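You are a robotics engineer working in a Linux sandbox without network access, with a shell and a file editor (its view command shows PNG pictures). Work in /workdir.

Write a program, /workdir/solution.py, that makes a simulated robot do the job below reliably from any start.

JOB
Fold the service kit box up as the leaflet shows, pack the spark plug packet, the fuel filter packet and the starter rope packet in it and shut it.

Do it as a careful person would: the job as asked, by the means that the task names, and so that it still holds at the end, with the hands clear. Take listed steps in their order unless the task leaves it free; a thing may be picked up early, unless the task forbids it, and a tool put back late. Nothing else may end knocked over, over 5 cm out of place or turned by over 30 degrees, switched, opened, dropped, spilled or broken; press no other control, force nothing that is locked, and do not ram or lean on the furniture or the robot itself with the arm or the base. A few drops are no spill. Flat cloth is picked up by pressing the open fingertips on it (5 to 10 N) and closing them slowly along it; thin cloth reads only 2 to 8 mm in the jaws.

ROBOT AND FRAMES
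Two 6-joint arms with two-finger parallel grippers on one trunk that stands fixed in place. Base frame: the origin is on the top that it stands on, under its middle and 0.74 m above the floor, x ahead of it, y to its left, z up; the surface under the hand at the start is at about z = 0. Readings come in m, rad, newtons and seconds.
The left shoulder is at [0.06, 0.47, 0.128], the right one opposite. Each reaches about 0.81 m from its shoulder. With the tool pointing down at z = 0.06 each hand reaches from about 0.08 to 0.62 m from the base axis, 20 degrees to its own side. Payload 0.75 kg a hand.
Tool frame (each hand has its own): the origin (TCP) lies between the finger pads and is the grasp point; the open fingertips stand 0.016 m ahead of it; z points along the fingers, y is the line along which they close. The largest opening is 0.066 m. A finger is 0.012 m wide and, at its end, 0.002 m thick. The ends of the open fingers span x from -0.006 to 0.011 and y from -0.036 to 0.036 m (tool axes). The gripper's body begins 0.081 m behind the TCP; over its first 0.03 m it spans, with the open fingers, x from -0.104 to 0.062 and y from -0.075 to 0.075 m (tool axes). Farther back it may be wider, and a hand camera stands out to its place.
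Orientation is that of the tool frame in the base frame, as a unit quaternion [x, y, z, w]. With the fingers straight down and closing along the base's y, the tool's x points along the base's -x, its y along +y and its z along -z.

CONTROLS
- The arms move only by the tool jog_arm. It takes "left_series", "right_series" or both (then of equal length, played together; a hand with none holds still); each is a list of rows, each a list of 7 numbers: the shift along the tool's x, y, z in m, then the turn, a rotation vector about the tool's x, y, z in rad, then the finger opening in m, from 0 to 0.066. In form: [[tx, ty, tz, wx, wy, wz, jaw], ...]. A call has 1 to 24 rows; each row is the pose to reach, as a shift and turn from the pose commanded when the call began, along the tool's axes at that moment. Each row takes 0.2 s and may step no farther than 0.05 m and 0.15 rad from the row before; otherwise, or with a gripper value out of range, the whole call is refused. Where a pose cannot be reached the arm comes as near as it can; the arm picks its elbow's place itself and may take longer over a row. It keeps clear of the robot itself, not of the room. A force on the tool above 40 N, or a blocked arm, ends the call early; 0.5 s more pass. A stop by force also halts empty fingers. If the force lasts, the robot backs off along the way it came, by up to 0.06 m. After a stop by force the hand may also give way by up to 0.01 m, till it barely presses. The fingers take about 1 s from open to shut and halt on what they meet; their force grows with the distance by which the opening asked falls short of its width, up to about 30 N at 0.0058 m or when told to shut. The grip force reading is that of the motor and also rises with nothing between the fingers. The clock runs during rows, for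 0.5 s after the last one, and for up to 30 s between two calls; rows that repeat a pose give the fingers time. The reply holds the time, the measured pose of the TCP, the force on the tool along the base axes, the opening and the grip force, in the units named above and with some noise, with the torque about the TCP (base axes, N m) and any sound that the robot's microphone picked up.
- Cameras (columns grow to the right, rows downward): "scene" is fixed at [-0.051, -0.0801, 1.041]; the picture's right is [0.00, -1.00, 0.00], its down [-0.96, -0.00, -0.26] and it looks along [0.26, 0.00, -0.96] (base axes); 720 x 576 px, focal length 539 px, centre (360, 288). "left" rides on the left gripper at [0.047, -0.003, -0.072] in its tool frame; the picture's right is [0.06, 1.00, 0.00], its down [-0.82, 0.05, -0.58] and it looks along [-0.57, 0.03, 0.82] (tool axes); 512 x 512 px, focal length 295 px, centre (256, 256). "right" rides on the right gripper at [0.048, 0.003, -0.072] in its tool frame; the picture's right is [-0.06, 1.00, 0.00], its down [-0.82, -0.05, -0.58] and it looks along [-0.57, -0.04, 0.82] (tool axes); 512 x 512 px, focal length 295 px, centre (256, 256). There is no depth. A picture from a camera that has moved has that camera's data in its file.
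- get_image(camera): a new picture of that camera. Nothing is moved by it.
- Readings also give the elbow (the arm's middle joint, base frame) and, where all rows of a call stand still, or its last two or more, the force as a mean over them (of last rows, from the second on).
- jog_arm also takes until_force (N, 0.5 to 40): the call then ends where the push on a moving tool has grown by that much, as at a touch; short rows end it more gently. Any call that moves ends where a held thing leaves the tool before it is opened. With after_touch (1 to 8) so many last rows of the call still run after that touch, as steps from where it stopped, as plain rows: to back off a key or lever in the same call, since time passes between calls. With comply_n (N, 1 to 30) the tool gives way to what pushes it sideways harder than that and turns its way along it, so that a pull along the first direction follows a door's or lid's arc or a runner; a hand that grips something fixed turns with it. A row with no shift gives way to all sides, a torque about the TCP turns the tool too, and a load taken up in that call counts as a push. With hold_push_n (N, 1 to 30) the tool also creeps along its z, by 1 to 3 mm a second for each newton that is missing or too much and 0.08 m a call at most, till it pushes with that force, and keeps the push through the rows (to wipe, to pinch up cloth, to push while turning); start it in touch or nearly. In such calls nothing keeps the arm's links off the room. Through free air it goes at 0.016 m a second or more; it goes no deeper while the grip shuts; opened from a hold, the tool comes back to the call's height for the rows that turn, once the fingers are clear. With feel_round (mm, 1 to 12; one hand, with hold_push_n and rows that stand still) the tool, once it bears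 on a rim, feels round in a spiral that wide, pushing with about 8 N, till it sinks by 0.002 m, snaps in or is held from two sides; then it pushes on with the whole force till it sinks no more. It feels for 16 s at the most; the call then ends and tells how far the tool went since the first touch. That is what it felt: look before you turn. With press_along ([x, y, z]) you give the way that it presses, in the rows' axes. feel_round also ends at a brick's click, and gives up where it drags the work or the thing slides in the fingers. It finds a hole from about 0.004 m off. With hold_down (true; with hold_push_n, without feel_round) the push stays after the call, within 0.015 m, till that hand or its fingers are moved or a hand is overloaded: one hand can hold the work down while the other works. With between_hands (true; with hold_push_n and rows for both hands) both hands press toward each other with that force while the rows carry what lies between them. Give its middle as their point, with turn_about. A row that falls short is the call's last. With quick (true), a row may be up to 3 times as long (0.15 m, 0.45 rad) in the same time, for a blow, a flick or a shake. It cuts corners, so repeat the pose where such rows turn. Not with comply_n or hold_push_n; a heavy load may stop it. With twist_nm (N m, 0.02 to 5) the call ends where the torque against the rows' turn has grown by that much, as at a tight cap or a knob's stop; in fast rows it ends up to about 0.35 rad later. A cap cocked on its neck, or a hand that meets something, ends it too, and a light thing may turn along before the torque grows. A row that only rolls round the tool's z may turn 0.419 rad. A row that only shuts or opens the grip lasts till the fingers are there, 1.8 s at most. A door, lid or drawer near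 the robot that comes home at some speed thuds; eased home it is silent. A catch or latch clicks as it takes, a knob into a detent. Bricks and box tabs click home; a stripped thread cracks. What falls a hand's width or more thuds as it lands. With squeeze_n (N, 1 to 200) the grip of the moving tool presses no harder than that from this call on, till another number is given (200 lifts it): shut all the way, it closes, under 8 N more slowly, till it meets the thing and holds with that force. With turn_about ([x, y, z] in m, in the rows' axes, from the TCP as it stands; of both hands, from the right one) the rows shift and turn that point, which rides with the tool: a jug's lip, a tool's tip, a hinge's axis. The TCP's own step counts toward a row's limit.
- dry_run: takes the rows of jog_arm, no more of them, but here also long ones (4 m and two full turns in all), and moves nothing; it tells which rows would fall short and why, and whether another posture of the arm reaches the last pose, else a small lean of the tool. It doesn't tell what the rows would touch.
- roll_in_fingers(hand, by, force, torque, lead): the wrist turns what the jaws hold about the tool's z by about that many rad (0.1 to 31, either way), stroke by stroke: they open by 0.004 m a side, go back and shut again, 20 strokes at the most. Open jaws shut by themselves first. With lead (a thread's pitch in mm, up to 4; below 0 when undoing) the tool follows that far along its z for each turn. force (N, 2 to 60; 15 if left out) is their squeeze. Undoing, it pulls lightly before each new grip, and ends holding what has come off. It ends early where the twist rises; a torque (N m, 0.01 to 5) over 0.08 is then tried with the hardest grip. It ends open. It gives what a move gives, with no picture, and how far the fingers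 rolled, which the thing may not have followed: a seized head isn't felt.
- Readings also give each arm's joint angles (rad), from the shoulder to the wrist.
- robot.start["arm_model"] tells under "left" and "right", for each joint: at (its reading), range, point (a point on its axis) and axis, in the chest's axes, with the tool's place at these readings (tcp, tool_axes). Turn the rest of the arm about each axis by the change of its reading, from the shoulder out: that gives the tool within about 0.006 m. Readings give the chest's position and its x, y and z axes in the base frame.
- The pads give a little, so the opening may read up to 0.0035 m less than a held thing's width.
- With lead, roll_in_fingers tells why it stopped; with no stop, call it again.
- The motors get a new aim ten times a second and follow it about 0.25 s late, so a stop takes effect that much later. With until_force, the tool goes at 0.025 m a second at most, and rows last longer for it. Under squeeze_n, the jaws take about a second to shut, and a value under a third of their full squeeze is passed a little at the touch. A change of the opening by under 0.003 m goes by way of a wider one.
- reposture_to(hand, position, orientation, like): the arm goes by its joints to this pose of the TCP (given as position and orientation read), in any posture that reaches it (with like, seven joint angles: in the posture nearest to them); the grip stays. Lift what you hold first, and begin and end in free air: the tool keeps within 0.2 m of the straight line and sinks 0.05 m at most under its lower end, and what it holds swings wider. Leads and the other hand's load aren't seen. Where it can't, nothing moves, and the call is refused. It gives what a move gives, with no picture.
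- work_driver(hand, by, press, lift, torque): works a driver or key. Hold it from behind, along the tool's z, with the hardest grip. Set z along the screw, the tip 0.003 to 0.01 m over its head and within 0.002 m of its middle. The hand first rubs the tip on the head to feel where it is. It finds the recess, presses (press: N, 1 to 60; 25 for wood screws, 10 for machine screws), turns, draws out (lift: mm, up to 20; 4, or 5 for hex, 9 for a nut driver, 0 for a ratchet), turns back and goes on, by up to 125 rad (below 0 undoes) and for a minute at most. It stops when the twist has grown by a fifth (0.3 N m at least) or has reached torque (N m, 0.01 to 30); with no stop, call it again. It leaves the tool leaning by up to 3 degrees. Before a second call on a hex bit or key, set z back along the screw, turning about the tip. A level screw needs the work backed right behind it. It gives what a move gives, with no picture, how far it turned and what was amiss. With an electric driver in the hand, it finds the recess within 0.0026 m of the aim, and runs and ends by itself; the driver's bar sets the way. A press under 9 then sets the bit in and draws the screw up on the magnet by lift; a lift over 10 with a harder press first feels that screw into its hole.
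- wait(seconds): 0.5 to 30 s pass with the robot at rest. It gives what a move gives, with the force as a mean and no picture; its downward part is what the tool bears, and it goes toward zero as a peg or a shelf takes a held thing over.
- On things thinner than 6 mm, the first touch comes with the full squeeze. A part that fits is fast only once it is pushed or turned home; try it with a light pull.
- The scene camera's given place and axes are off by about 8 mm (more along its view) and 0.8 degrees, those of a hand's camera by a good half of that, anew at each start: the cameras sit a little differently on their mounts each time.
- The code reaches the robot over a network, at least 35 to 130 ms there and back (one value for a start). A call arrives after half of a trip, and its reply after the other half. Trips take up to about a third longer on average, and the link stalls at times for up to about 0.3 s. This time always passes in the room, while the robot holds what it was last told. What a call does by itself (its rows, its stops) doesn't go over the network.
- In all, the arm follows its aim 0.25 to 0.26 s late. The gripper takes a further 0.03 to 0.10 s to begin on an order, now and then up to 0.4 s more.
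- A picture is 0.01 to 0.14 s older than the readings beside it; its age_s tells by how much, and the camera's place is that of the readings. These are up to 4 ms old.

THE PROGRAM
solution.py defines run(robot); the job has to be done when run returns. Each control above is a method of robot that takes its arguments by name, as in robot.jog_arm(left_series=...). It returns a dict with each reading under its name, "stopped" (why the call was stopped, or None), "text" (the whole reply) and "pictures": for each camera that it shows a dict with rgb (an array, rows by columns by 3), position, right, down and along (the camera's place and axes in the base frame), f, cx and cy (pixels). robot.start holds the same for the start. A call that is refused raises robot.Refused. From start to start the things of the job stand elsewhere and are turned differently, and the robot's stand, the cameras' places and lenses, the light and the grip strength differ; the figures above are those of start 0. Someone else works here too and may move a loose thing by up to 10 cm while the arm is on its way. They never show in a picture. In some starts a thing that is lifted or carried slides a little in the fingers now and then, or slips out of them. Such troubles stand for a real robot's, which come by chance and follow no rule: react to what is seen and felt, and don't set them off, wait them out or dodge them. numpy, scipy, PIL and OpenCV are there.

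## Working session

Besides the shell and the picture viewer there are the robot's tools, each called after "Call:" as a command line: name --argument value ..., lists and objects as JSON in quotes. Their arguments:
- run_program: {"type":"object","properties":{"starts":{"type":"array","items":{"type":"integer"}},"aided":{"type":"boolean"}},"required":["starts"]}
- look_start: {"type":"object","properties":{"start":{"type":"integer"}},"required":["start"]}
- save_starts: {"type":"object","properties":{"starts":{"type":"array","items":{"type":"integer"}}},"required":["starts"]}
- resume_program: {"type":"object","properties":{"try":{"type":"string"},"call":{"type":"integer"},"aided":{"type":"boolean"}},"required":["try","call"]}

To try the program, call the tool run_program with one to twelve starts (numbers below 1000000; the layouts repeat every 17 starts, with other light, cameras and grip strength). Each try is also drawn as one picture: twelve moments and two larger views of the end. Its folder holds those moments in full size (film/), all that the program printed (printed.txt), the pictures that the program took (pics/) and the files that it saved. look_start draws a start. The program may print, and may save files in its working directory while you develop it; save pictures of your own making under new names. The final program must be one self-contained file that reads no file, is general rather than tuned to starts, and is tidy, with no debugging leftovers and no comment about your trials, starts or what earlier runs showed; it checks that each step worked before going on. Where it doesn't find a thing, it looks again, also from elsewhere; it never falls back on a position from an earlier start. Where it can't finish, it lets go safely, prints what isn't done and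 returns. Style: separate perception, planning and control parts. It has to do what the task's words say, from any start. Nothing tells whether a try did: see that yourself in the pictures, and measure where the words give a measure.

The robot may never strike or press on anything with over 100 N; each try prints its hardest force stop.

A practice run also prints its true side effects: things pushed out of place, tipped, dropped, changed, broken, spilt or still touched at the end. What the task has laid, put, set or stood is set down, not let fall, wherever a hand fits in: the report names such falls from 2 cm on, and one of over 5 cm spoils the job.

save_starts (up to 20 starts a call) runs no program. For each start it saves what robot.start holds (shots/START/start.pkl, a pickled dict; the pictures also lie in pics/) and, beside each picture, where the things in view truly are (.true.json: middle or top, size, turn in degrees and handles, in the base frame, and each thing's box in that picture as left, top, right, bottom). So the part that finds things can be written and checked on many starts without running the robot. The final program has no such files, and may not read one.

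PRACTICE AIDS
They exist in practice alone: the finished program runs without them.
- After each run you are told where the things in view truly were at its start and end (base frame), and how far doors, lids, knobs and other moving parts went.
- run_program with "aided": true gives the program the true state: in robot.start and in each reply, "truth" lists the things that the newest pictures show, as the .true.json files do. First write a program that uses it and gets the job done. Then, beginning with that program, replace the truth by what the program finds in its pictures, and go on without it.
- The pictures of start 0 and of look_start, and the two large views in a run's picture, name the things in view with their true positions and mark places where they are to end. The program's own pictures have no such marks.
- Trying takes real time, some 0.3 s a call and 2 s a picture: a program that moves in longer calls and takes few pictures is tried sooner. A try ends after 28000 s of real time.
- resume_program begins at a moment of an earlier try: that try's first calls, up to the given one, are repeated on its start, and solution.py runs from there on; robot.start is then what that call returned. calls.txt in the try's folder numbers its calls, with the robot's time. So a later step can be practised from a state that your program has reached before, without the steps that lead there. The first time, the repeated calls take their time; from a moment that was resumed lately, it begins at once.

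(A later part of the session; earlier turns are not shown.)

```bash
cd /workdir && sed -n 1,446p src/30_strokes.py | head -c 29000
```

```text
# ======================================================================================
# Planning: strokes, the tool paths that fold the carton (all in the carton's frame)
# ======================================================================================

Stroke = namedtuple("Stroke", "legs cost")       # legs: {name: waypoints}, in the order of play
Hold = namedtuple("Hold", "pose cost margin")     # how the other hand presses the carton down meanwhile, with shut fingers
# holds: none if the carton need not be held; shapes: the fold angles on the way, last the angles at rest
Step = namedtuple("Step", "kind panel strokes holds shapes touched")

TILTS = ((0, 0), (18, 0.1), (-18, 0.1), (33, 0.25), (-33, 0.25))      # sideways tilt of the tool in degrees, and its cost
SKEWS = ((0, 0), (14, 0.3), (-14, 0.3), (28, 0.6), (-28, 0.6))        # the same for the turn of the jaws from square to a packet
FRONT = ("front wall", "wall top", "inner wall")
SIDES = {"left": -1, "right": 1}


def placed(T, waypoints):
    return [Waypoint(T @ point.pose, point.jaw, T[:3, :3] @ point.force) for point in waypoints]


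def leaning(inward, lean, roll, tilt):
    """Tool axes that close along inward, lean back from it and tilt to the side; roll says which finger is inside."""
    return tool_axes(rotation(inward * tilt) @ (inward * np.sin(lean) - EZ * np.cos(lean)), roll * inward)


def tip_drop(axes):
    """How far the lowest corner of a fingertip lies under the middle of its inner edge."""
    return 0.005 * abs(axes[2, 0]) + 0.002 * abs(axes[2, 1])


def front_angles(wall, rolled):
    """Fold angles from those, in degrees, of the front wall and of the two creases above it together."""
    return {"front wall": wall * DEG, **folded("inner wall", rolled * DEG)}


def at_rest(angles, folds):
    return {**angles, **{name: max(angles[name], rest_after(fold)) for name, fold in folds.items()}}


def folding_force(shape, crease, rest, point):
    """The least force at point that keeps a crease from springing back from its fold in shape to rest."""
    T = panel_pose(shape, crease)
    lever = np.cross(T[:3, :3] @ HINGE_AXES[crease], point - transform(T, PANELS[crease].hinge))
    ears = np.interp(shape[crease], [132 * DEG, 150 * DEG], [0, 0.2]) * crease.endswith("side")      # they bear on the floor
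    return lever * (crease_moment(crease, shape[crease], rest) + ears) / (lever @ lever)


def lift_stroke(name, hinge, length, end, push, roll):
    """Lift a panel off the table by friction: the outer fingertip is pushed against its edge and rises."""
    out, jaw = PANELS[name].outward, 0.062
    axes = leaning(-out, 5 * DEG, roll, 0)

    def at(radius, angle=0.0, height=0.0, push=0.0, down=0.0):
        spoke = out * np.cos(angle) + EZ * np.sin(angle)
        point = hinge * [1, 1, 0] + radius * spoke + (height + tip_drop(axes)) * EZ
        force = np.cross(HINGE_AXES[name], spoke) * crease_moment(name, angle, 0) / length - push * spoke - down * EZ
        return Waypoint(tool_at(point, axes, fingertip(-roll, jaw)), jaw, force)

    clear, touching, rises = length + 0.004, length - 0.001, np.r_[0.0008, 0.002, 0.0033, np.arange(0.005, end * length, 0.002)]
    return {"hover": [at(length + 0.012, height=0.035)._replace(jaw=JAW_OPEN)],
            "reach": [at(length + 0.008, height=0.006), at(clear), at(clear, down=4), at(clear, push=4, down=3),
                      at(touching, push=5, down=4), at(touching, push=8, down=3)],
            "work": [at(touching, push=push, down=3)] + [at(touching, rise / length, push=push) for rise in rises],
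            "leave": [at(length + 0.014, 0.8 * end), at(length + 0.014, 0.8 * end, 0.03)]}


def behind(angles, folds, name, edge, depth, lean):
    """Where a leaning fingertip is that bears on a panel's outer face, that deep below the point edge."""
    overhang = max(0.0, np.pi / 2 - lean - sum(folds.values()))
    point = edge - depth * (PANELS[name].outward * np.cos(overhang) + EZ * np.sin(overhang))
    point = transform(panel_pose({**angles, **folds}, name), point)
    return np.r_[point[:2], max(point[2], 0.003)]


def fold_stroke(angles, crease, panel, edge, schedule, lean, roll, tilt):
    """Fold a crease with the outer finger behind a lifted panel, a little below the point edge, through the folds in schedule."""
    out, axes, depth, narrow = PANELS[panel].outward, leaning(-PANELS[panel].outward, lean, roll, tilt), 0.011, 0.03

    def at(point, jaw, force=NO_FORCE):
        return Waypoint(tool_at(point + (tip_drop(axes) - 0.001) * EZ, axes, fingertip(-roll, jaw)), jaw, force)

    tips = [behind(angles, folds, panel, edge, depth, lean) for folds in schedule]
    sums = np.array([sum(folds.values()) for folds in schedule])
    first = behind(angles, {part: angles[part] for part in schedule[0]}, panel, edge, depth, lean)
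    clear = np.r_[first[:2], max(tips[-1][2] + 0.03, 0.075)]
    return {"hover": [at(first + 0.02 * out + 0.045 * EZ, JAW_OPEN)],
            "reach": [at(first + 0.016 * out + 0.004 * EZ, JAW_OPEN), at(first + 0.004 * out, JAW_OPEN)],
            "work": [at(tip, np.interp(total, [50 * DEG, 100 * DEG], [JAW_OPEN, narrow]), folding_force({**angles, **folds}, crease, angles[crease], tip))
                     for tip, total, folds in zip(tips, sums, schedule)],
            "back": [at(tips[k], narrow) for k in range(len(sums))[::-2] if 0.56 * sums[-1] < sums[k] <= sums[k:].min()],
            "leave": [at(clear, 0.04), at(clear + 0.01 * out + 0.02 * EZ, JAW_OPEN)]}


def ear_stroke(angles, name, roll, tilt):
    """Pinch an ear from above, turn it about its crease well past square, and let it spring back."""
    ear, side = PANELS[name], PANELS[name].parent
    up = PANELS[side].outward
    grasp = ear.hinge * [0, 1, 1] + up * (HALF_WIDTH + 0.028) + 0.046 * ear.outward

    def at(side_angle, ear_angle, jaw, back=0.0):
        T = panel_pose({**angles, side: side_angle, name: ear_angle}, name)
        axes = tool_axes(rotation(EZ * tilt) @ -up, roll * EZ)
        return Waypoint(T @ tool_at(grasp + back * up, axes), jaw)

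    start, stand, square, end = angles[name], angles[side], 90 * DEG, (172 if angles["inner wall"] > 60 * DEG else 165) * DEG
    return {"hover": [at(stand, start, JAW_OPEN, 0.05)],
            "reach": [at(stand, start, 0.04)],
            "work": [at(np.interp(k, [0, 4], [stand, square]), e, 0.0) for k, e in enumerate(np.linspace(start, end, 14))],
            "back": [at(square, e, 0.0) for e in np.linspace(end, 95 * DEG, 6)[1:]],
            "leave": [at(square, 90 * DEG, 0.025), at(square, 90 * DEG, 0.025, 0.05)]}


def raise_stroke(angles, wing, end, first_slant, roll):
    """Pinch a wing and swing the lid and the back wall up by it. The wing may pivot between the pads;
    the slant is that of the tool towards the flap."""
    grasp = np.array([PANELS[wing].outward[0] * (WING_HINGE + 0.027), 0.167, CARD / 2])

    def at(wall, slant, jaw, back=0.0):
        lid = panel_pose({**angles, "back wall": wall}, "lid")
        axes = tool_axes(-EZ * np.cos(slant) - EY * np.sin(slant), roll * EX)
        point = transform(crease_turn(wing, angles[wing]), grasp)
        return Waypoint(lid @ pose(point - back * axes[:, 2], axes), jaw)

    start, rest, last_slant = angles["back wall"], rest_after(end) + 6 * DEG, 43 * DEG
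    walls = np.linspace(start, end, 13)
    slants = np.minimum(first_slant + walls - start, last_slant)
    freed = np.interp(rest, walls, slants)
    return {"hover": [at(start, first_slant, JAW_OPEN, 0.06)],
            "reach": [at(start, first_slant, 0.03, 0.03), at(start, first_slant, 0.03)],
            "work": [at(wall, slant, 0.0) for wall, slant in zip(walls, slants)],
            "back": [at(wall, slant, 0.0) for wall, slant in zip(walls[::-1], slants[::-1]) if wall > rest] + [at(rest, freed, 0.0)],
            "leave": [at(rest, freed, 0.02), at(rest, freed, 0.02, 0.06)]}


def bend_stroke(angles, name, tip, end, down, lead, roll, tilt):
    """Pinch a raised panel from its free edge, with the fingertips at tip, and turn it about its crease till the folds are as in end.
    The table takes up the crease's moment if the hand bears down so hard. The tool comes in turned by lead, and its closing
    does that much of the fold."""
    axes = tool_axes(rotation(EZ * tilt) @ -PANELS[name].outward, roll * EZ)

    def at(folds, jaw, back=0.0, down=0.0):
        return Waypoint(panel_pose({**angles, **folds}, name) @ withdrawn(tool_at(tip, axes), back), jaw, -down * EZ)

    def between(a, b, t):
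        return {part: a[part] + t * (b[part] - a[part]) for part in end}

    start, freed = {**angles, name: angles[name] + lead}, {**angles, name: rest_after(end[name]) + 15 * DEG}
    return {"hover": [at(start, JAW_OPEN, 0.07)],
            "reach": [at(start, JAW_OPEN, 0.03), at(start, JAW_OPEN)],
            "work": [at(between(start, end, t), 0.0, down=down * min(4 * t, 1)) for t in np.linspace(0, 1, 12)],
            "back": [at(between(end, freed, t), 0.0, down=down * (1 - t)) for t in np.linspace(0, 1, 5)[1:]],
            "leave": [at(freed, 0.05), at(freed, 0.05, 0.07)]}


def roll_stroke(angles, x, roll, tilt):
    """Roll the inner wall over with the inner fingertip while the outer one backs the front wall, and pinch it home."""
    def at(wall, rolled, lean, forward=0, down=0, away=0.0):
        T = panel_pose({**angles, **front_angles(wall, rolled)}, "inner wall")
        point = transform(T, [x, np.interp(rolled, (110, 155), (-0.1476, -0.155)), -away])
        jaw = max(point[1] + HALF_DEPTH + CARD / 2, 0.04 * (rolled < 110), 0.008) / np.cos(lean * DEG)
        return Waypoint(tool_at(point, leaning(EY, lean * DEG, roll, tilt), fingertip(roll, jaw)), jaw - 0.002, np.array([0, forward, -down]))

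    def backing(wall, push=0, away=0.0):
        T = panel_pose({**angles, "front wall": wall * DEG}, "front wall")
        axes = leaning(EY, np.clip(93 - wall, 32, 45) * DEG, roll, tilt)
        return Waypoint(tool_at(transform(T, [x, -0.097, -away]), axes, fingertip(-roll, JAW_OPEN)), JAW_OPEN, push * T[:3, 2])

    wall, rolled, shares = angles["front wall"] / DEG, fold_of(angles, "inner wall") / DEG, np.linspace(0, 1, 7)
    if rolled < 80:
        near = at(wall, rolled, 32, away=0.008)
        rising = [at(wall + t * (87 - wall), rolled + t * (92 - rolled), 32, 2 * np.sin(np.pi * t) + 1.5 * t, 6 * t * t) for t in shares]
    else:      # pressed while it hangs over the ears, the inner wall would only bend them
        near, rising = backing(wall, away=0.01), [backing(wall + t * (87 - wall), 8 * t) for t in shares]
    tabs_down = at(89, 160, 0)
    # The tabs catch on the floor, and get past it only when the pinched wall is drawn upwards.
    # They would spring across their slots, were the wall not pushed down as the fingers ease off.
    return {"hover": [Waypoint(pose([0, -0.02, 0.035]) @ near.pose, JAW_OPEN)],
            "reach": [near],
            "work": rising + [at(*state) for state in ((88, 110, 22, 3, 8 * (rolled < 100)), (88, 125, 13, 4, 9), (88, 140, 6, 3, 8), (89, 155, 0, 2, 6))],
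            "tuck": [Waypoint(tabs_down.pose, 0.0, np.array([0, -0.4, 1]) * pull) for pull in (0, 3, 6, 9, 12, 12, 15, 15, 15)],
            "seat": [Waypoint(at(90, 180, 0).pose, jaw / 1000, -10 * EZ) for jaw in (0, 0, 3, 6, 6, 6, 6, 9, 9, 12)],
            "leave": [Waypoint(at(90, 180, 0).pose, 0.03), Waypoint(raised(tabs_down.pose, 0.065), 0.03)]}


def latch_stroke(x, roll, tilt):
    """Press on top of the rolled front wall till its tabs sink into the slots."""
    axes = leaning(EY, 0, roll, tilt)
    T = tool_at([x, -0.057, RIM + 0.001 + tip_drop(axes)], axes)
    return {"hover": [Waypoint(raised(T, 0.06), JAW_OPEN)],
            "reach": [Waypoint(raised(T, 0.02), 0.0), Waypoint(raised(T, 0.004), 0.0)],
            "work": [Waypoint(T, 0.0, -push * EZ) for push in (0, 6, 12, 17, 22, 26, 26, 26)],
            "leave": [Waypoint(T, 0.0), Waypoint(raised(T, 0.05), 0.04)]}


def shut_stroke(angles, x, roll, tilt):
    """Bring the lid over with the outer finger, tuck the flap in with the inner one, and press the lid down."""
    # The outer fingertip keeps its place on the lid, that far back from the ridge: it would drag the carton rather than slide.
    ridge, back, rest = np.array([x, FLAP_HINGE, -0.002]), 0.034, angles["flap"] / DEG

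    def waypoint(point, lean, jaw, force):
        axes = leaning(-EY, lean, roll, tilt)
        return Waypoint(tool_at(point + tip_drop(axes) * EZ, axes, fingertip(-roll, jaw)), jaw, force)

    def pushing(wall, lid, lean, away=0.0):
        folds = {"back wall": wall * DEG, "lid": lid * DEG}
        point, crease = behind(angles, folds, "lid", ridge, back, lean), "back wall" if wall < 90 else "lid"
        return waypoint(point + away * EY, lean, JAW_OPEN, 0.6 * folding_force({**angles, **folds}, crease, angles[crease], point))

    def straddling(wall, lid, flap, down, slack=0.0):
        """One fingertip on the lid, and one on the flap, down mm from the ridge."""
        shape = {**angles, "back wall": wall * DEG, "lid": lid * DEG, "flap": flap * DEG}
        outer = transform(panel_pose(shape, "lid"), ridge - back * EY)
        inner = transform(panel_pose(shape, "flap"), ridge * [1, 1, 0] + down / 1000 * EY)
        span, force = inner - outer, 0.6 * folding_force(shape, "lid", 0.0, outer) + 0.3 * (90 - wall) * EY
        return waypoint(outer, np.arctan2(span[2], -span[1]), min(np.linalg.norm(span) + slack, JAW_OPEN), force)

    wall, lid = angles["back wall"] / DEG, min(angles["lid"] / DEG + 6, 45)
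    lean = 20 * DEG
    near, down = pushing(wall, angles["lid"] / DEG, lean, 0.022), waypoint(np.array([x, -0.022, RIM + 0.001]), 4 * DEG, 0.05, NO_FORCE)
    return {"hover": [Waypoint(withdrawn(near.pose, 0.09), JAW_OPEN)],
            "reach": [near._replace(force=NO_FORCE)],
            "work": [pushing(a, lid, lean) for a in np.linspace(wall, 91, 7)] + [pushing(91, a, lean) for a in np.linspace(lid, 50, 6)[1:]],
            "tuck": ([straddling(90 - 4 * t, 50 + 10 * t, rest + t * (107 - rest), 29, -0.001 * t) for t in np.linspace(0, 1, 5)]
                     + [straddling(86, 68, 107, 29, -0.001), straddling(86, 74, 105, 27, -0.001), straddling(86.5, 78, 101, 21)]),
            "home": [straddling(87, 81, 97, 15), straddling(88, 84, 90, 7, 0.008), down._replace(force=-4 * EZ)],
            "leave": [down, Waypoint(raised(down.pose, 0.02), JAW_OPEN), Waypoint(raised(down.pose, 0.09), JAW_OPEN)]}


def press_stroke(x, roll, tilt):
    """Press down a lid whose flap is tucked in."""
    axes = leaning(EY, 0, roll, tilt)
    T = tool_at([x, -0.025, RIM + 0.001 + tip_drop(axes)], axes)
    return {"hover": [Waypoint(raised(T, 0.08), JAW_OPEN)],
            "home": [Waypoint(raised(T, 0.04), 0.0), Waypoint(T, 0.0, -4 * EZ)],
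            "leave": [Waypoint(T, 0.0), Waypoint(raised(T, 0.08), 0.04)]}


def pointing_down(bearing, lean, quarter_turns):
    return rotation(bearing * DEG * EZ) @ rotation((180 + lean) * DEG * EY) @ rotation(quarter_turns * np.pi / 2 * EZ)


def flat_holds(xs, ys):
    """Ways to press the fingertips on level card, at a grid of points given in mm."""
    holds = []
    for lean, spacing in ((0, 360), (22, 45), (38, 30), (52, 30)):
        for bearing, roll in itertools.product(range(0, 360, spacing), range(4)):
            axes = pointing_down(bearing, lean, roll)
            corner = TIP - np.sign(axes[2].round(2)) * [0.005, 0.002, 0]
            holds += [Hold(tool_at([x / 1000, y / 1000, CARD], axes, corner), lean / 400, 0.004) for x in xs for y in ys]
    return holds


def wall_holds():
    """Ways to press the fingertips on an end of the front wall, with their edge level across its top."""
    holds = []
    for s, turn, lean, roll in itertools.product((-1, 1), (-20, 0, 20, 38), (35, 48, 60), (1, -1)):
        inward = rotation(-s * turn * DEG * EZ) @ (-s * EX)
        point = np.array([s * 0.086, -0.0575, RIM]) + 0.002 * rotation(np.cross(inward, EZ) * lean * DEG) @ inward
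        holds.append(Hold(tool_at(point, leaning(inward, lean * DEG, roll, 0)), lean / 600 + abs(turn) / 300, 0.004))
    return holds


def _flap_site(name):
    """Hinge point, length, places along the edge to work at, and hold points for a panel that starts on the table."""
    hinge, s = PANELS[name].hinge, PANELS[name].outward[0]
    if name in FRONT:
        return PANELS["front wall"].hinge, 0.0992, (0, -0.022, 0.022), flat_holds((-45, 0, 45), (-10, 25))
    if name.endswith("wing"):
        return hinge + 0.015 * EY, 0.0395, (0,), flat_holds((0, -35 * s, -65 * s), (140, 190))
    return hinge, 0.0474, (0, -0.03, 0.03), flat_holds((-10 * s, -45 * s), (-35, 0, 35))


def lift_step(angles, name):
    hinge, length, places, holds = _flap_site(name)
    # pushed harder, the front would buckle at its upper crease, which would then take all of the roll
    end, push, fold = (45 * DEG, 7.5, 36 * DEG) if name in FRONT else (40 * DEG, 15, 40 * DEG)
    strokes = [Stroke(lift_stroke(name, hinge + along * HINGE_AXES[name], length, end, push, roll), abs(along))
               for along in places for roll in (1, -1)]
    return Step("lift", name, strokes, holds, [angles, {**angles, name: end}, at_rest(angles, {name: fold})], family(name))


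def fold_step(angles, name):
    (hinge, length, places, holds), out = _flap_site(name), PANELS[name].outward
    if name == "front wall":
        wall, rolled = angles["front wall"] / DEG, fold_of(angles, "inner wall") / DEG
        schedule = [front_angles(a, rolled + min(2 * (a - wall), 18)) for a in np.linspace(wall, 86, 13)]
    else:
        first, *others = (146, 132, 146, 156, 134, 150, 158, 164) if name.endswith("side") else (170,)
        schedule = [{name: a} for a in np.r_[np.linspace(angles[name], first * DEG, 13), np.array(others) * DEG]]
    edge, panel = hinge * [1, 1, 0] + length * out, "inner wall" if name in FRONT else name
    strokes = [Stroke(fold_stroke(angles, name, panel, edge + along * HINGE_AXES[name], schedule, lean * DEG, roll, tilt * DEG),
                      cost + abs(along) + (lean - 32) / 200)
               for along in places for lean in (32, 45) for roll in (1, -1) for tilt, cost in TILTS[:3]]
    shapes = [{**angles, **folds} for folds in schedule[::3]] + [at_rest(angles, schedule[-1])]
    if name.endswith("side"):      # the floor sets the ears back
        shapes[-1].update({ear: -35 * DEG for ear in family(name) - {name}})
    return Step("fold", name, strokes, holds, shapes, family(name))


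def ear_step(angles, name):
    s, side = PANELS[PANELS[name].parent].outward[0], PANELS[name].parent
    holds = flat_holds((-10 * s, -45 * s), (-30, 0, 30)) + flat_holds((-50, 0, 50), [88, 140, 190] + [-135, -88] * int(angles["front wall"] < 3 * DEG))
    strokes = [Stroke(ear_stroke(angles, name, roll, tilt * DEG), cost) for roll in (1, -1) for tilt, cost in TILTS]
    shapes = [{**angles, name: a} for a in np.r_[np.linspace(angles[name], 165 * DEG, 6), 84 * DEG]]
    return Step("pinch", name, strokes, holds, shapes, {name, side})


def raise_step(angles, name):
    end = 86 * DEG
    strokes = [Stroke(raise_stroke(angles, side + " wing", end, slant * DEG, roll), (43 - slant) / 300)
               for side in SIDES for slant in (43, 15, -10) for roll in (1, -1)]
    shapes = [{**angles, name: a} for a in np.r_[np.linspace(angles[name], end, 6), rest_after(end)]]
    return Step("pinch", name, strokes, flat_holds((-40, -15, 15, 40), (0, 15, 30)), shapes, family(name))


def bend_step(angles, name):
    """Only a light crease of the flap keeps the lid shut. The inner wall is turned together with the wall top, about the lower
    of their creases; left to itself, the upper one might take all of the roll, and the tabs would not reach their slots."""
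    if name == "flap":
        crease, y, end, down = name, FLAP_HINGE + 0.011, {name: 102 * DEG}, 0
    else:
        angles = {**angles, "wall top": fold_of(angles, name), "inner wall": 0.0}
        crease, y, end, down = "wall top", -0.1107, {"front wall": 33 * DEG, "wall top": 106 * DEG}, 9
    strokes = [Stroke(bend_stroke(angles, crease, [x, y, CARD / 2], end, down, lead * DEG, roll, tilt * DEG), cost + abs(x) + lead / 200)
               for x in (0, -0.02, 0.02) for lead in (0, 15, 28) for roll in (1, -1) for tilt, cost in TILTS]
    shapes = [{**angles, **{part: angles[part] + t * (end[part] - angles[part]) for part in end}} for t in np.linspace(0, 1, 6)]
    return Step("pinch", name, strokes, [], shapes + [at_rest(angles, end)], family(crease) | set(end))


def roll_step(angles, name):
    strokes = [Stroke(roll_stroke(angles, x, roll, tilt * DEG), cost + abs(x))
               for x in (0, -0.015, 0.015) for roll in (1, -1) for tilt, cost in TILTS]
    shapes = [angles] + [{**angles, **front_angles(wall, rolled)} for wall, rolled in ((66, 72), (88, 92), (88, 140), (90, 180))]
    shapes.append({**angles, **front_angles(90, 180), **{part: 88 * DEG for part in PANELS if part.endswith(("side", "front ear"))}})
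    return Step("roll", name, strokes, flat_holds((-50, -20, 20, 50), (10, 25)), shapes,
                set(FRONT) | {"left front ear", "right front ear"})


def latch_step(angles, name):
    strokes = [Stroke(latch_stroke(x, roll, tilt * DEG), cost + abs(x)) for x in (0, -0.04, 0.04) for roll in (1, -1) for tilt, cost in TILTS]
    return Step("latch", name, strokes, flat_holds((-50, -20, 20, 50), (10, 25, 140)), [angles, {**angles, **front_angles(90, 180)}],
                set(FRONT) | {"left front ear", "right front ear"})


def shut_step(angles, name):
    if lid_slope(angles) < 14 * DEG:
        strokes = [Stroke(press_stroke(x, roll, tilt * DEG), cost + abs(x)) for x in (0, -0.03, 0.03) for roll in (1, -1) for tilt, cost in TILTS]
        return Step("press_home", name, strokes, [], [angles, {**angles, **tucked(90 * DEG, 0)}], family("back wall"))
    strokes = [Stroke(shut_stroke(angles, x, roll, tilt * DEG), cost + abs(x))
               for x in (0, -0.025, 0.025) for roll in (1, -1) for tilt, cost in TILTS]
    shapes = [angles, {**angles, "back wall": angles["back wall"] / 2 + 45 * DEG}]
    shapes += [{**angles, "back wall": 90 * DEG, "lid": max(a * DEG, angles["lid"])} for a in (0, 22, 45, 90)]
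    shapes[-1:-1] = [{**shapes[-1], "lid": 62 * DEG}]
    shapes[-1]["flap"] = 88 * DEG
    return Step("shut", name, strokes, wall_holds(), shapes, family("back wall"))


Handle = namedtuple("Handle", "hover grip pinch cost")


def handles(angles):
    """Ways to slide the carton: both fingertips pressed on a small flat panel, or a pinch on a side wall."""
    found, lid_flat = [], angles["back wall"] + angles["lid"] < 3 * DEG
    for side, s in SIDES.items():
        spots = [((0.107, -0.087), 0), ((0.107, 0.086), 0)] if abs(angles[side + " side"]) < 3 * DEG else []
        spots += [((0.122, 0.177), 0.3)] if lid_flat and angles[side + " wing"] < 3 * DEG else []
        for ((x, y), cost), roll, (tilt, extra) in itertools.product(spots, (1, -1), TILTS):
            axes = leaning(EY, 0, roll, tilt * DEG)
            T = tool_at([s * x, y, CARD + tip_drop(axes)], axes)
            found.append(Handle(Waypoint(raised(T, 0.04), JAW_OPEN), Waypoint(T, 0.044, -14 * EZ), False, cost + extra))
        for y, roll, (tilt, extra) in itertools.product((0, -0.025, 0.025) * int(angles[side + " side"] > 55 * DEG), (1, -1), TILTS):
            wall = panel_pose(angles, side + " side")
            axes = tool_axes(rotation(EZ * tilt * DEG) @ (-s * EX), roll * EZ)
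            hover, grip = (wall @ tool_at([s * (HALF_WIDTH + height), y, CARD / 2], axes) for height in (0.08, 0.025))
            found.append(Handle(Waypoint(hover, 0.045), Waypoint(grip, 0.03), True, extra + 4 * abs(y)))
    return found


def grasps(size):
    """Tool poses that take a packet, in its own frame, each with the width between the pads and a cost."""
    poses, widths, costs = [], [], []
    for closing, width, extra in ((EY, size[1], 0), (EX, size[0], 0.25))[:1 + (size[0] < 0.058)]:
        for roll, lean, (skew, cost) in itertools.product((1, -1), (0, 16, -16, 32, -32, 46, -46), SKEWS):
            if (width + 0.012 * abs(np.sin(skew * DEG))) / np.cos(skew * DEG) > JAW_OPEN - 0.005:
                continue
            axes = rotation(skew * DEG * EZ) @ leaning(closing, 0, roll, lean * DEG)
            poses.append(tool_at([0, 0, 0.004 + tip_drop(axes) - 0.007 * axes[2, 2]], axes, TIP - 0.007 * EZ))
            widths.append(width)
            costs.append(extra + cost + abs(lean) / 150)
    return np.array(poses), np.array(widths), np.array(costs)


def slots(name):
    """Poses for a packet in the carton, and their costs: side by side, and clear of the front, where the flap swings in."""
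    best = {"starter rope": -0.006, "fuel filter": 0.048, "spark plug": -0.056}[name]
    places = np.array([(x, 0.005, yaw) for x in (best, best - 0.006, best + 0.006, -0.056, -0.028, 0, 0.028, 0.056) for yaw in (np.pi / 2, -np.pi / 2)])
    return pose(CARD * EZ) @ table_pose(*places.T), np.minimum(10 * np.abs(places[:, 0] - best), 0.5)


def in_carton(packet):
    """Whether a packet, placed in the carton's frame, lies on the floor and out of the way of the wings and the flap."""
    x, y, _ = transform(table_pose(*packet.place), cuboid_corners(packet.size)).T
    return np.abs(x).max() < 0.084 and y.min() > -0.044 and y.max() < 0.058


def next_moves(angles, tries, latched):
    """The steps, as maker and panel, of which any may come next; none once the carton is ready to be packed.
    tries counts the steps made so far, and latched tells that the front's tabs are home."""
    degrees = {name: fold_of(angles, name) / DEG for name in PANELS}
    front_ears, back_ears = ([side + end for side in SIDES] for end in (" front ear", " back ear"))

    def creasing(names, good, bearable):
        return [(lift_step if degrees[name] < 5 else fold_step, name) for name in names
                if degrees[name] < (good if tries[fold_step, name] < 3 else bearable)]

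    def turning_in(names, good, bearable):
        return [(ear_step, name) for name in names if degrees[name] < (good if tries[ear_step, name] < 2 + 2 * latched else bearable)]

    wall, rolled = degrees["front wall"], degrees["inner wall"]
    if is_rolled(angles):
        if tries[latch_step, "inner wall"] < (1 if latched else 3):
            return [(latch_step, "inner wall")]
        if degrees["back wall"] < 25:
            return turning_in(back_ears, 83, 77) + creasing([side + " wing" for side in SIDES], 86, 80) or [(raise_step, "back wall")]
        return [(bend_step, "flap")] * bool(degrees["flap"] < (40 if tries[bend_step, "flap"] < 3 else 30))
    sides = [side + " side" for side in SIDES if max(degrees[side + " front ear"], degrees[side + " back ear"]) < 40]
    if wall < 28 and rolled < 42:
        front = lift_step if 2 * wall + rolled < (12 if tries[lift_step, "front wall"] < 4 else 6) else fold_step, "front wall"
    else:
        front = bend_step if rolled < (42 if tries[bend_step, "inner wall"] < 3 else 30) else roll_step, "inner wall"
    return creasing(sides, 83, 74) or turning_in(front_ears + back_ears, 76 if wall < 5 else 60, 60) or [front]


def scans_after(step):
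    """The panels to measure after a step, parents first, each with the range in which its fold may lie."""
    ranges = {step.panel: (-50 if step.panel.endswith("ear") else -3, 100 if step.panel in ("back wall", "lid") else 115)}
    if step.panel in FRONT:
        ranges = dict(zip(FRONT, ((-3, 70), (0, 29), (-3, 60)) if step.panel == "front wall" else ((20, 97), (0, 99), (-3, 125))))
    if step.panel == "flap":
        ranges = {"back wall": (15, 55), "lid": (-12, 25), "flap": (-3, 90)}
    if step.panel == "lid":
        ranges = {"back wall": (20, 96), "lid": (-3, 100), "flap": (20, 110)}
    if step.kind == "fold" and step.panel.endswith("side"):
        ranges.update({ear: (-60, 25) for ear in sorted(family(step.panel) - {step.panel})})
    return {name: np.array(limits) * DEG for name, limits in ranges.items()}
```

```bash
cd /workdir && sed -n 1,330p src/60_job.py | head -c 29500
```

```text
# ======================================================================================
# Control: moving about and looking
# ======================================================================================


class Mover:
    """Moves the hands about the room."""

    def __init__(self, robot):
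        self.estimator, self.room = Estimator(), Room()
        self.servo, self.planner = Servo(robot, self.estimator), Planner(self.room, self.estimator)
        self.held = None            # the hand that presses the carton down, and its pose on the carton
        self.packed = {}            # the packets in the carton, placed in its frame

    @property
    def carton(self):
        return self.estimator.carton

    @property
    def place(self):
        return table_place(self.carton)

    @property
    def angles(self):
        return self.estimator.angles

    def holding(self, hand):
        return bool(self.held) and self.held[0] == hand

    def obstacles(self, arms=()):
        """Balls for the carton, what is in it, and these arms."""
        return np.vstack([carton_balls(self.angles, table=self.carton)] + [packet_balls(packet, self.carton) for packet in self.packed.values()]
                         + [arm_balls(hand, self.servo.joints(hand), self.servo.arms[hand].jaw) for hand in arms])

    def go(self, hand, point, load=0.0, may_park=True):
        """Take a hand through free air to a waypoint; the other hand makes room if it has to."""
        def way():
            return self.planner.transit(hand, self.servo.joints(hand), goal, (self.servo.arms[hand].jaw, point.jaw), self.obstacles([other]), load)

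        goal, other = solve_joints(hand, point.pose), OTHER[hand]
        self.servo.synchronise(hand)
        may_park = may_park and not self.holding(other)
        if may_park and gap_between(arm_balls(hand, goal, JAW_OPEN), arm_balls(other, self.servo.joints(other), JAW_OPEN)) < 0.04:
            self.park(other)
        rows = way()
        if rows is None and may_park:
            self.park(other)
            rows = way()
        if rows is None:
            raise NoWay("the %s hand has no free way" % hand)
        self.servo.follow({hand: [(q, point.jaw, NO_FORCE) for q in rows]}, free=not load)
        if np.linalg.norm((self.servo.tool(hand) - point.pose)[:3, 3]) > 0.012:
            self.servo.guess_command(hand)
            self.servo.synchronise(hand)
            self.servo.move(hand, [point])

    def park(self, hand):
        if self.holding(hand):
            self.let_go()
        if np.abs(self.servo.tool(hand) - Planner.PARKED[hand]).max() > 0.08:
            self.go(hand, Waypoint(Planner.PARKED[hand], JAW_OPEN), may_park=False)

    def play(self, hand, waypoints, step=0.01, **options):
        """Follow waypoints given in the carton's frame."""
        braced = self.holding(OTHER[hand]) and options.get("onward", False)
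        self.servo.move(hand, placed(self.carton, waypoints), step, 0.14, braced=braced, **options)

    def let_go(self):
        if self.held:
            hand, self.held = self.held[0], None
            here = self.servo.tool(hand)
            self.servo.move(hand, [(here, None), (raised(here, 0.004), None), (withdrawn(raised(here, 0.004), HOVER), None)], 0.012)

    def back_off(self, hand):
        """Ease the fingers open and draw them out of whatever they are at."""
        self.servo.carrying, jaw = False, min(self.servo.arms[hand].jaw + 0.014, JAW_OPEN)
        for distance, height in ((0.0, 0.0), (0.03, 0.005), (0.0, 0.045)):
            with contextlib.suppress(Trouble):
                self.servo.move(hand, [(withdrawn(raised(self.servo.tool(hand), height), distance), jaw)], 0.01, squeeze_n=200)


class Observer(Mover):
    """Keeps the estimates of the carton and the other things true to the pictures."""

    SURVEY = [(0.16, 0.34), (0.16, 0.08), (0.42, 0.46), (0.42, 0.16), (0.62, 0.2), (0.32, -0.1), (0.62, 0.45), (0.2, -0.3), (0.1, 0.12)]

    def __init__(self, robot):
        super().__init__(robot)
        self.views = {camera: self.servo.view(camera, picture) for camera, picture in robot.start["pictures"].items()}
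        self.calibrated = False
        self.unknown = {}           # the panels whose folds are yet to be measured, and their ranges

    def see(self, camera):
        self.views[camera] = self.servo.view(camera)
        return self.views[camera]

    def look(self, camera):
        """Refine the carton's estimate by a new picture; tells whether the picture bears it out."""
        fit = self.estimator.fit_carton(self.see(camera), self.unknown)
        if fit.good:
            self.estimator.accept(fit)
        self.note_packets(self.views[camera])
        return fit.good

    def look_at(self, point, distance, tried, hands=HANDS, panels=()):
        """Point a free hand's camera at point, otherwise than from the poses tried, and so that the folds of these panels
        show well; gives that hand."""
        options = []
        for hand, stretch in itertools.product(hands, (1, 1.5)):
            if self.holding(hand):
                continue
            poses, costs = self.planner.viewpoints(hand, point, distance * stretch, self.obstacles(self.held[:1] if self.held else ()))
            costs = costs + stretch + 0.25 * np.abs(solve_joints(hand, poses) - self.servo.joints(hand)).max(-1)
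            for before in tried:
                costs += 2.5 * np.exp(-((poses - before) ** 2).sum((1, 2)) / 1.5)
            options += [(costs[k] - sum(np.log(self.estimator.sensitivity(self.views[hand], poses[k], name) + 100) for name in panels)
                         / max(len(panels), 1), hand, poses[k]) for k in np.argsort(costs)[:30]]
        for _, hand, T in sorted(options, key=lambda option: option[0])[:4]:
            with contextlib.suppress(NoWay):
                self.go(hand, Waypoint(T, JAW_OPEN))
                tried.append(T)
                return hand
        if not self.held:
            raise Trouble("no hand can look there")
        self.let_go()
        return self.look_at(point, distance, tried, hands, panels)

    # ---- the carton ----

    def find_carton(self, spread=(0.13, 0.13, 50 * DEG)):
        """Seek the carton round about its last place, first from afar."""
        place, tried = self.place, []
        for attempt in range(6):
            view = self.see(self.look_at(np.r_[place[:2], 0], 0.2, tried) if attempt else "scene")
            fit = self.estimator.fit_carton(view, self.unknown)
            if fit.share < 0.85 or not fit.good:
                other = seek_carton(self.estimator, view, place - spread, place + spread)
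                fit = other if other.matched > 80 and other.matched * other.share > 1.1 * fit.matched * fit.share else fit
            if fit.good:
                self.estimator.accept(fit)
                self.note_packets(view)
                return
        raise Trouble("the carton is nowhere to be seen")

    def measure(self):
        """Find the unknown folds, which may lie anywhere in their ranges, by looking at them from several sides."""
        tried, sightings = [], []
        for attempt in range(7):
            middles = [transform(panel_pose(self.angles, name), lifted(PANELS[name].outline.mean(0), 0.0)) for name in self.unknown]
            view = self.see(self.look_at(transform(self.carton, np.mean(middles, 0)), 0.14, tried, panels=self.unknown))
            rough = self.estimator.fit_carton(view, self.unknown)
            if rough.matched < 35 or rough.share < 0.35:
                self.estimator.loosen(0.008, 0.06)
                if attempt % 2:
                    with contextlib.suppress(Trouble):
                        self.find_carton()
                continue
            sightings.append((view, self.estimator.carton_eye(view, rough.state)))
            folds, clear = scan_folds(sightings, self.angles, self.unknown)
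            self.estimator.expect_folds(folds, 0.06)
            if "inner wall" in folds and is_rolled(folds):
                self.estimator.expect_folds(ROLLED, 0.015)
            elif "inner wall" in folds and fold_of(folds, "inner wall") > 20 * DEG:
                self.estimator.blur_front()
            if len(sightings) >= (2 if clear else 4) and self.estimator.confirm([view for view, _ in sightings], self.unknown):
                self.unknown = {}
                return
        raise Trouble("the pictures do not show how the %s stands" % list(self.unknown)[0])

    # ---- the other things ----

    def note_packets(self, view):
        """Take over from a picture the packets that it shows better than before, or elsewhere; gives what it shows."""
        found = find_packets(view, self.estimator.eye(view)) if self.calibrated and not self.servo.carrying else {}
        for name, packet in found.items():
            known = self.packet(name)
            if known is None or packet.doubt < ROUGH and (packet.doubt < known.doubt + 0.001
                                                          or np.linalg.norm((packet.place - known.place)[:2]) > 0.02 + 3 * packet.doubt):
                self.put_on_record(name, packet)
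        return found

    def packet(self, name):
        """A packet as placed in the base frame, or None."""
        if name in self.packed:
            return self.packed[name]._replace(place=table_place(self.carton @ table_pose(*self.packed[name].place)))
        return self.room.packets.get(name)

    def put_on_record(self, name, packet):
        self.forget(name)
        local = table_place(inverse(self.carton) @ table_pose(*packet.place))
        if abs(local[0]) < HALF_WIDTH and abs(local[1]) < HALF_DEPTH and self.angles["inner wall"] > 60 * DEG:
            self.packed[name] = packet._replace(place=local)
        else:
            self.room.packets[name] = packet

    def forget(self, name):
        self.packed.pop(name, None)
        self.room.packets.pop(name, None)

    def sight_packet(self, name):
        """Look at a packet from nearby, seeking it all over the table if need be."""
        spots, tried = [np.array(spot) for spot in self.SURVEY], []
        self.note_packets(self.see("scene"))
        for _ in range(len(spots) + 8):
            known = self.packet(name)
            if known is None and not spots:
                break
            with contextlib.suppress(Trouble):
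                hand = self.look_at(np.r_[known.place[:2] if known else spots.pop(0), 0.01], 0.12 if known else 0.2, tried if known else [])
                seen = self.note_packets(self.see(hand)).get(name)
                if seen and seen.doubt < 0.008:
                    self.put_on_record(name, seen)
                    return
                if seen:
                    self.put_on_record(name, seen)
                elif known and len(tried) % 2 == 0:
                    self.forget(name)
                    spots.insert(0, known.place[:2])
        raise Trouble("the %s packet is nowhere to be seen" % name)

    # ---- at the start ----

    def get_bearings(self):
        """Find everything, and learn from the flat blank how the arms and cameras are out of true."""
        views = list(self.views.values())
        for hand in HANDS:
            self.servo.synchronise(hand)
            self.servo.move(hand, [(Planner.PARKED[hand], JAW_OPEN)], 0.035, free=True)
        views.append(self.see("scene"))
        self.room.leaflet = find_leaflet(self.estimator, views)
        self.estimator.place_carton((0.22, -0.08, 0), 0.02, 0.1)
        self.find_carton((0.24, 0.34, np.pi))
        for hand in HANDS:
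            views += self._calibrate(hand)
        self.calibrated = True
        self.room.leaflet = find_leaflet(self.estimator, views)
        for spot in self.SURVEY[:4]:
            with contextlib.suppress(Trouble):
                views.append(self.see(self.look_at(np.r_[spot, 0], 0.2, [])))
        trinkets = []
        for view in views[3:]:
            self.note_packets(view)
            trinkets += find_trinkets(view, self.estimator.eye(view))
        for name in PACKETS:
            if self.packet(name) is None:
                self.sight_packet(name)
        for place in trinkets[::-1]:
            if all(np.linalg.norm(place - other) > gap for other, gap in
                   [(self.packet("spark plug").place[:2], 0.06)] + [(other, 0.025) for other in self.room.trinkets]):
                self.room.trinkets.append(place)

    def _calibrate(self, hand):
        views, tried, mounted = [], [], False
        spots = [transform(self.carton, [x, y, 0]) for x, y in ((-0.07, 0), (0.07, 0), (0, -0.08), (0, 0.13))]
        spots = sorted(spots, key=lambda spot: np.linalg.norm(spot - SHOULDER[hand]))
        for attempt in range(8):
            with contextlib.suppress(Trouble):
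                view = self.see(self.look_at(spots[attempt % 2], (0.17, 0.12)[len(views) > 1], tried, [hand]))
                fingers = self.estimator.fit_fingers(view)
                if not mounted and fingers.share > 0.8:
                    self.estimator.accept(fingers)
                    mounted = True
                fit = self.estimator.fit_carton(view)
                if fit.good and fit.share > 0.7:
                    self.estimator.accept(fit)
                    views.append(view)
                else:
                    self.find_carton()
            if mounted and len(views) >= 4:
                break
        self.park(hand)
        if len(views) < 2:
            raise Trouble("the %s camera does not show the carton" % hand)
        return views


# ======================================================================================
# Control: the job
# ======================================================================================


class Worker(Observer):
    """Does single steps on the carton and the packets."""

    def hover(self, hand, point):
        """Take a hand to a waypoint over the carton, and see that the carton is still there."""
        before = self.place
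        self.go(hand, placed(self.carton, [point])[0])
        self.estimator.loosen(0.002, 0.015, 0.01)
        sure = self.look(hand)
        if not sure:
            self.find_carton()
        if Planner.effort(Planner.moves(before, self.place)) > 0.018:
            raise Moved("the carton has moved")
        if not sure:
            self.go(hand, placed(self.carton, [point])[0])

    def miss(self, hand, point):
        """How far the tool is from a waypoint, along the carton's axes."""
        return transform(inverse(self.carton) @ self.servo.tool(hand), TIP) - transform(point.pose, TIP)

    @contextlib.contextmanager
    def touching(self, hand):
        try:
            yield
        except Trouble:
            self.back_off(hand)
            raise

    # ---- holding the carton down ----

    def press(self, hand, point):
        """Touch down lightly, then press from the height that was felt; gives the waypoint at that height."""
        self.play(hand, [Waypoint(raised(point.pose, 0.007), point.jaw), Waypoint(point.pose, point.jaw),
                         Waypoint(point.pose, point.jaw, -5 * EZ)], 0.006)
        felt = self.miss(hand, point)[2]
        if abs(felt) > 0.006:
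            raise Trouble("the %s hand did not come down on the card" % hand)
        point = point._replace(pose=raised(point.pose, felt))
        self.play(hand, [point._replace(force=-5 * EZ), point], onward=True)
        return point

    def hold(self, hand, T):
        self.hover(hand, Waypoint(raised(T, HOVER), 0.045))
        with self.touching(hand):
            self.play(hand, [Waypoint(raised(T, 0.014), 0.0)], free=True)
            self.press(hand, Waypoint(T, 0.0, bracing(NO_FORCE)))
        self.held = hand, T

    # ---- strokes ----
```

```bash
cd /workdir && sed -n 331,641p src/60_job.py | head -c 29500
```

```text
    def take_stance(self, stance):
        hand = stance.hand
        if stance.hold is None:
            self.let_go()
            self.park(OTHER[hand])
        elif not (self.holding(OTHER[hand]) and np.allclose(self.held[1], stance.hold) and self.servo.arms[OTHER[hand]].exact):
            self.let_go()
            self.park(hand)
            self.hold(OTHER[hand], stance.hold)
        self.hover(hand, stance.stroke.legs["hover"][0])

    def perform(self, step, stance):
        """Play the stroke; what has come of it is then unknown."""
        try:
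            with self.touching(stance.hand):
                getattr(self, "_" + step.kind)(stance.hand, stance.stroke.legs)
            self.servo.overloads = 0
            self.estimator.expect_folds({name: angle for name, angle in step.shapes[-1].items() if angle != step.shapes[0][name]}, 0.06)
        finally:
            self.estimator.loosen(0.005, 0.04, 0.03)
            self.unknown = scans_after(step)

    def _lift(self, hand, legs):
        self.play(hand, legs["hover"] + legs["reach"][:1])
        self.play(hand, legs["reach"][1:], 0.003, onward=True)
        way = unit(legs["reach"][-1].force * [1, 1, 0])
        felt = way * np.clip(way @ self.miss(hand, legs["reach"][-1]), -0.005, 0.005)
        self.servo.shift_aim(hand, self.carton[:3, :3] @ felt)
        self.play(hand, placed(pose(felt), legs["work"]), onward=True)
        self.play(hand, legs["leave"], onward=True)

    def _fold(self, hand, legs):
        self.play(hand, legs["reach"])
        self.play(hand, legs["work"], 0.006, onward=True)
        self.play(hand, legs["back"] + legs["leave"], onward=True)

    def _pinch(self, hand, legs):
        self.play(hand, legs["reach"])
        if np.linalg.norm(self.miss(hand, legs["reach"][-1])) > 0.009:
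            raise Trouble("the fingers did not get round the card")
        self.servo.grip(hand, 0.0, squeeze_n=12 if self.held else 200)
        self.play(hand, legs["work"])
        self.play(hand, legs["back"], onward=True)
        self.play(hand, legs["leave"], squeeze_n=200)

    def _roll(self, hand, legs):
        self.play(hand, legs["reach"])
        self.play(hand, legs["work"], 0.004, onward=True)
        self.servo.grip(hand, 0.0)
        here = inverse(self.carton) @ self.servo.tool(hand)
        for _ in range(3):
            with contextlib.suppress(Overload):
                self.play(hand, [point._replace(pose=here) for point in legs["tuck"]], onward=True)
            if self.servo.arms[hand].jaw < 0.0105:
                break
            self.play(hand, [Waypoint(here, self.servo.arms[hand].jaw + 0.003)] * 3, onward=True)
            self.servo.grip(hand, 0.0)
        self.play(hand, [point._replace(pose=here) for point in legs["seat"]], onward=True)
        self.play(hand, legs["leave"], onward=True)

    def _latch(self, hand, legs):
        self.play(hand, legs["reach"], 0.008)
        self.play(hand, legs["work"], onward=True)
        self.play(hand, legs["leave"], onward=True)

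    def _shut(self, hand, legs):
        self.play(hand, legs["reach"])
        self.play(hand, legs["work"], onward=True)
        self.play(hand, legs["tuck"], 0.005, onward=True)
        if self.miss(hand, legs["tuck"][-1])[2] > 0.0045:
            raise Trouble("the flap has come down on the front wall")
        self.let_go()
        self._press_home(hand, legs)

    def _press_home(self, hand, legs):
        """Press the lid harder and harder till it is level with the rim."""
        self.play(hand, legs["home"], 0.005, onward=True)
        for push in range(7, 20, 3):
            if self.miss(hand, legs["home"][-1])[2] < 0.001:
                break
            self.play(hand, [legs["home"][-1]._replace(force=-push * EZ)] * 2, onward=True)
        self.play(hand, legs["leave"], onward=True)

    # ---- sliding the carton ----

    def slide(self, goal):
        """Slide the carton to the planner's place number goal, in legs with a look after each."""
        self.let_go()
        left = []
        while len(left) < 3 or left[-1] < left[-3] - 0.01:
            here = self.place
            route = self.planner.route(self.angles, here, goal)
            efforts = np.r_[0, np.cumsum(self.planner.effort(np.diff(route, axis=0)))]
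            left.append(efforts[-1])
            if efforts[-1] < 0.016:
                return
            room = self.planner.carton_clearance(self.angles, route[efforts < 0.2]).min()
            hand, handle, count = self.planner.slide_grip(self.angles, route[efforts < np.interp(room, [0.01, 0.05], [0.11, 0.22])])
            if hand is None:
                raise Trouble("no hand can slide the carton")
            self.park(OTHER[hand])
            with contextlib.suppress(Moved):
                self.hover(hand, handle.hover)
                try:
                    with self.touching(hand):
                        self._drag(hand, handle, route[:count] + np.outer(np.linspace(1, 0, count), Planner.moves(here, self.place)))
                finally:
                    if not self.look(hand):
                        self.find_carton()
        raise Trouble("the carton does not slide as it should")

    def _drag(self, hand, handle, route):
        grip = handle.grip
        if handle.pinch:
            self.play(hand, [grip])
            self.servo.grip(hand, 0.0)
            carried = Waypoint(raised(grip.pose, 0.002), 0.0)
        else:
            carried = self.press(hand, grip)
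        try:
            self.servo.move(hand, [placed(T, [carried])[0] for T in table_pose(*route.T)], 0.014, 0.1, onward=True)
        finally:
            self.estimator.place_carton(table_place(self.servo.tool(hand) @ inverse(grip.pose)), 0.008, 0.06)
        self.play(hand, [Waypoint(grip.pose, grip.jaw), handle.hover], 0.012)

    # ---- carrying packets ----

    def carry(self, name, goals, costs):
        """Take a packet to one of the goals (poses), or part of the way there."""
        self.let_go()
        if self.packet(name) is None or self.packet(name).doubt > 0.02:
            self.sight_packet(name)
        for _ in range(5):
            packet = self.packet(name)
            self.forget(name)
            plan = self.planner.carry(packet, goals, costs, self.obstacles())
            self.put_on_record(name, packet)
            if plan is None:
                raise Trouble("no hand can carry the %s packet" % name)
            hand, grasp, width, goal = plan
            self.park(OTHER[hand])
            self.go(hand, Waypoint(withdrawn(table_pose(*packet.place) @ grasp, 0.07), JAW_OPEN))
            seen = self.note_packets(self.see(hand)).get(name)
            if not seen or seen.doubt > 0.008:
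                self.sight_packet(name)
                if np.linalg.norm((self.packet(name).place - packet.place)[:2]) > 0.004:
                    continue
                seen = self.packet(name)
                self.go(hand, Waypoint(withdrawn(table_pose(*packet.place) @ grasp, 0.07), JAW_OPEN))
            turn = wrap(2 * (seen.place[2] - packet.place[2])) / 2
            self.put_on_record(name, seen)
            if np.linalg.norm((seen.place - packet.place)[:2]) < 0.015 and abs(turn) < 12 * DEG and seen.size == packet.size:
                start = raised(table_pose(*seen.place[:2], packet.place[2] + turn), CARD * (name in self.packed))
                return self._transfer(name, hand, start @ grasp, goal @ grasp, width, packet._replace(place=table_place(goal), doubt=0.01))
        raise Trouble("the %s packet does not lie still" % name)

    def _transfer(self, name, hand, start, goal, width, arrived):
        arm, (wide, narrow) = self.servo.arms[hand], (min(width + extra, JAW_OPEN) for extra in (0.02, 0.008))
        self.forget(name)
        with self.touching(hand):
            self.servo.move(hand, [(withdrawn(start, 0.035), wide), (withdrawn(start, 0.008), wide), (start, wide)], 0.009)
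            self.servo.grip(hand, 0.0, squeeze_n=18)
            if abs(arm.jaw - width - 0.001) > 0.007:
                raise Trouble("the fingers have missed the %s packet" % name)
            self.servo.carrying = True
            for target in (goal, goal, start, start):       # what cannot be taken there is put back
                down = self._set_down(hand, target, arrived.size[0] / 2 - 0.01)
                if arm.jaw < width - 0.008:
                    raise Trouble("the %s packet has slipped out" % name)
                if down:
                    break
            self.servo.carrying, here = False, self.servo.tool(hand)
            self.servo.move(hand, [(here, narrow)] * 3 + [(raised(here, 0.07), narrow), (raised(here, 0.08), JAW_OPEN)], 0.012, squeeze_n=200)
        self.put_on_record(name, arrived._replace(place=table_place(target @ inverse(goal) @ table_pose(*arrived.place))))
        seen = self.note_packets(self.see(hand)).get(name)
        if not seen or seen.doubt > 0.008:
            self.sight_packet(name)

    def _set_down(self, hand, target, load):
        """Take what the hand holds to the tool pose target, and feel it touch down; tells whether that worked."""
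        def over(T):
            near = gap_between(balls_of(T[None, :3, 3], 0.06), self.obstacles()) < 0
            return raised(T, max(target[2, 3] + (0.07 if near else 0.03) - T[2, 3], 0))

        try:
            self.servo.move(hand, [(over(self.servo.tool(hand)), 0.0)], 0.012)
            self.go(hand, Waypoint(over(target), 0.0), load)
            self.servo.move(hand, [(raised(target, 0.012), 0.0)], 0.01)
            self.servo.move(hand, [(target, 0.0), (target, 0.0, -4 * EZ), (target, 0.0, -4 * EZ)], 0.004, onward=True)
        except Trouble:
            return False
        return self.servo.tool(hand)[2, 3] - target[2, 3] < 0.012


class Job(Worker):
    """Decides from what is seen which step is due, till the box is shut."""

    ASIDE = 0.37        # beyond this y, a packet is out of the way of the folding
    PARKING = table_pose(*np.array(list(itertools.product((0.33, 0.42, 0.5), (0.44, 0.53), np.arange(12) * np.pi / 6))).T)

    def __init__(self, robot):
        super().__init__(robot)
        self.tries, self.shunned, self.done = Counter(), [], False
        self.postures = {}          # for each move, the hands and postures with which it has been tried

    @property
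    def latched(self):
        return self.servo.clicks >= 2

    def work(self):
        self.get_bearings()
        troubles = 0
        while not self.done:
            try:
                self.next_step()
            except Trouble as trouble:
                troubles += 1
                print("Trying again, as %s." % trouble)
                if troubles > 30:
                    raise
                self.let_go()

    def attempt(self, what, limit):
        self.tries[what] += 1
        if self.tries[what] > limit:
            raise Stuck("%s has been tried too often" % what[1])

    def next_step(self):
        if self.unknown:
            return self.measure()
        moves = [] if self.packed else next_moves(self.angles, self.tries, self.latched)
        astray = [name for name in PACKETS if name not in self.packed and (self.packet(name) is None or self.packet(name).place[1] < self.ASIDE)]
        unpacked = [name for name in PACKETS if name not in self.packed or not in_carton(self.packed[name])]
        if lid_slope(self.angles) < 4 * DEG:
            self.done = True
        elif moves and astray:
            name = min(astray, key=lambda name: self.tries["aside", name])
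            self.attempt(("aside", name), 8)
            self.carry(name, self.PARKING, 0.5 * np.linalg.norm(self.PARKING[:, :2, 3] - [0.33, 0.44], axis=1))
        elif moves:
            self.fold(moves)
        elif unpacked:
            self.attempt(("pack", unpacked[0]), 8)
            self.estimator.loosen(0.002, 0.015)
            self.find_carton()
            goals, costs = slots(unpacked[0])
            self.carry(unpacked[0], self.carton @ goals, costs)
        else:
            self.fold([(shut_step, "lid")])

    def fold(self, moves):
        """Make the move that goes best from here, or slide the carton to where some do."""
        options = [(Choices(maker(self.angles, name), self.postures.get((maker, name), ())), (maker, name)) for maker, name in moves]
        arrived = self.shunned and Planner.effort(Planner.moves(self.shunned[-1], self.place)) < 0.03
        stances = [self.planner.stance(choices, self.carton, self.held) for choices, _ in options]
        stance, (choices, move) = max(zip(stances, options), key=lambda pair: pair[0].score + 0.3 * (pair[1][1][0] is fold_step))
        if stance.score > (0.2 if arrived else 0.4):
            self.postures.setdefault(move, []).append((stance.hand, stance.posture))
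            self.take_stance(stance)
            self.attempt(move, 14 if move[0] is lift_step else 7)
            self.shunned = self.shunned[-1:]
            self.perform(choices.step, stance)
            return
        self.attempt(("slide", "sliding the carton"), 24)
        self.let_go()
        for enough in (0.4, 0.2):
            goal = self.planner.best_place(self.angles, self.place, self.agenda(options), self.shunned + [self.place], enough)
            if goal is not None:
                self.shunned.append(self.planner.places[goal])
                return self.slide(goal)
        self.shunned.append(self.place)
        raise Trouble("no place suits the next step")

    def agenda(self, options):
        """The groups of tasks that are due, as far ahead as is worth planning for."""
        angles, tries, latched = self.angles, Counter(self.tries), self.latched
        for _ in range(3):
            tasks = [[choices] + ([Choices(fold_step(choices.step.shapes[-1], name))] if maker is lift_step else [])
                     for choices, (maker, name) in options]
            yield tasks
            before, kind = angles, options[0][0].step.kind
            tries.update(move for _, move in options)
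            for task in tasks:
                angles = {**angles, **{name: angle for name, angle in task[-1].step.shapes[-1].items() if angle != before[name]}}
            if options[0][0].step.panel == "lid":
                return
            latched = latched or kind == "latch"
            options = [(Choices(maker(angles, name)), (maker, name)) for maker, name in next_moves(angles, tries, latched) or [(shut_step, "lid")]]

    def clear_away(self):
        with contextlib.suppress(Trouble):
            self.let_go()
        for hand in HANDS + HANDS:
            with contextlib.suppress(Trouble):
                self.park(hand)

    def undone(self):
        folding = not self.packed and next_moves(self.angles, self.tries, self.latched)
        return ", ".join(["folding the box up"] * bool(folding) + ["packing the %s packet" % name for name in PACKETS if name not in self.packed]
                         + ["shutting the box"] * (not self.done))


def run(robot):
    job = Job(robot)
    try:
        job.work()
    except (Trouble, Stuck) as trouble:
        print("Giving up, as %s." % trouble)
    job.clear_away()
    print("Not done: %s." % job.undone() if job.undone() else "The box is folded, packed and shut.")
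```

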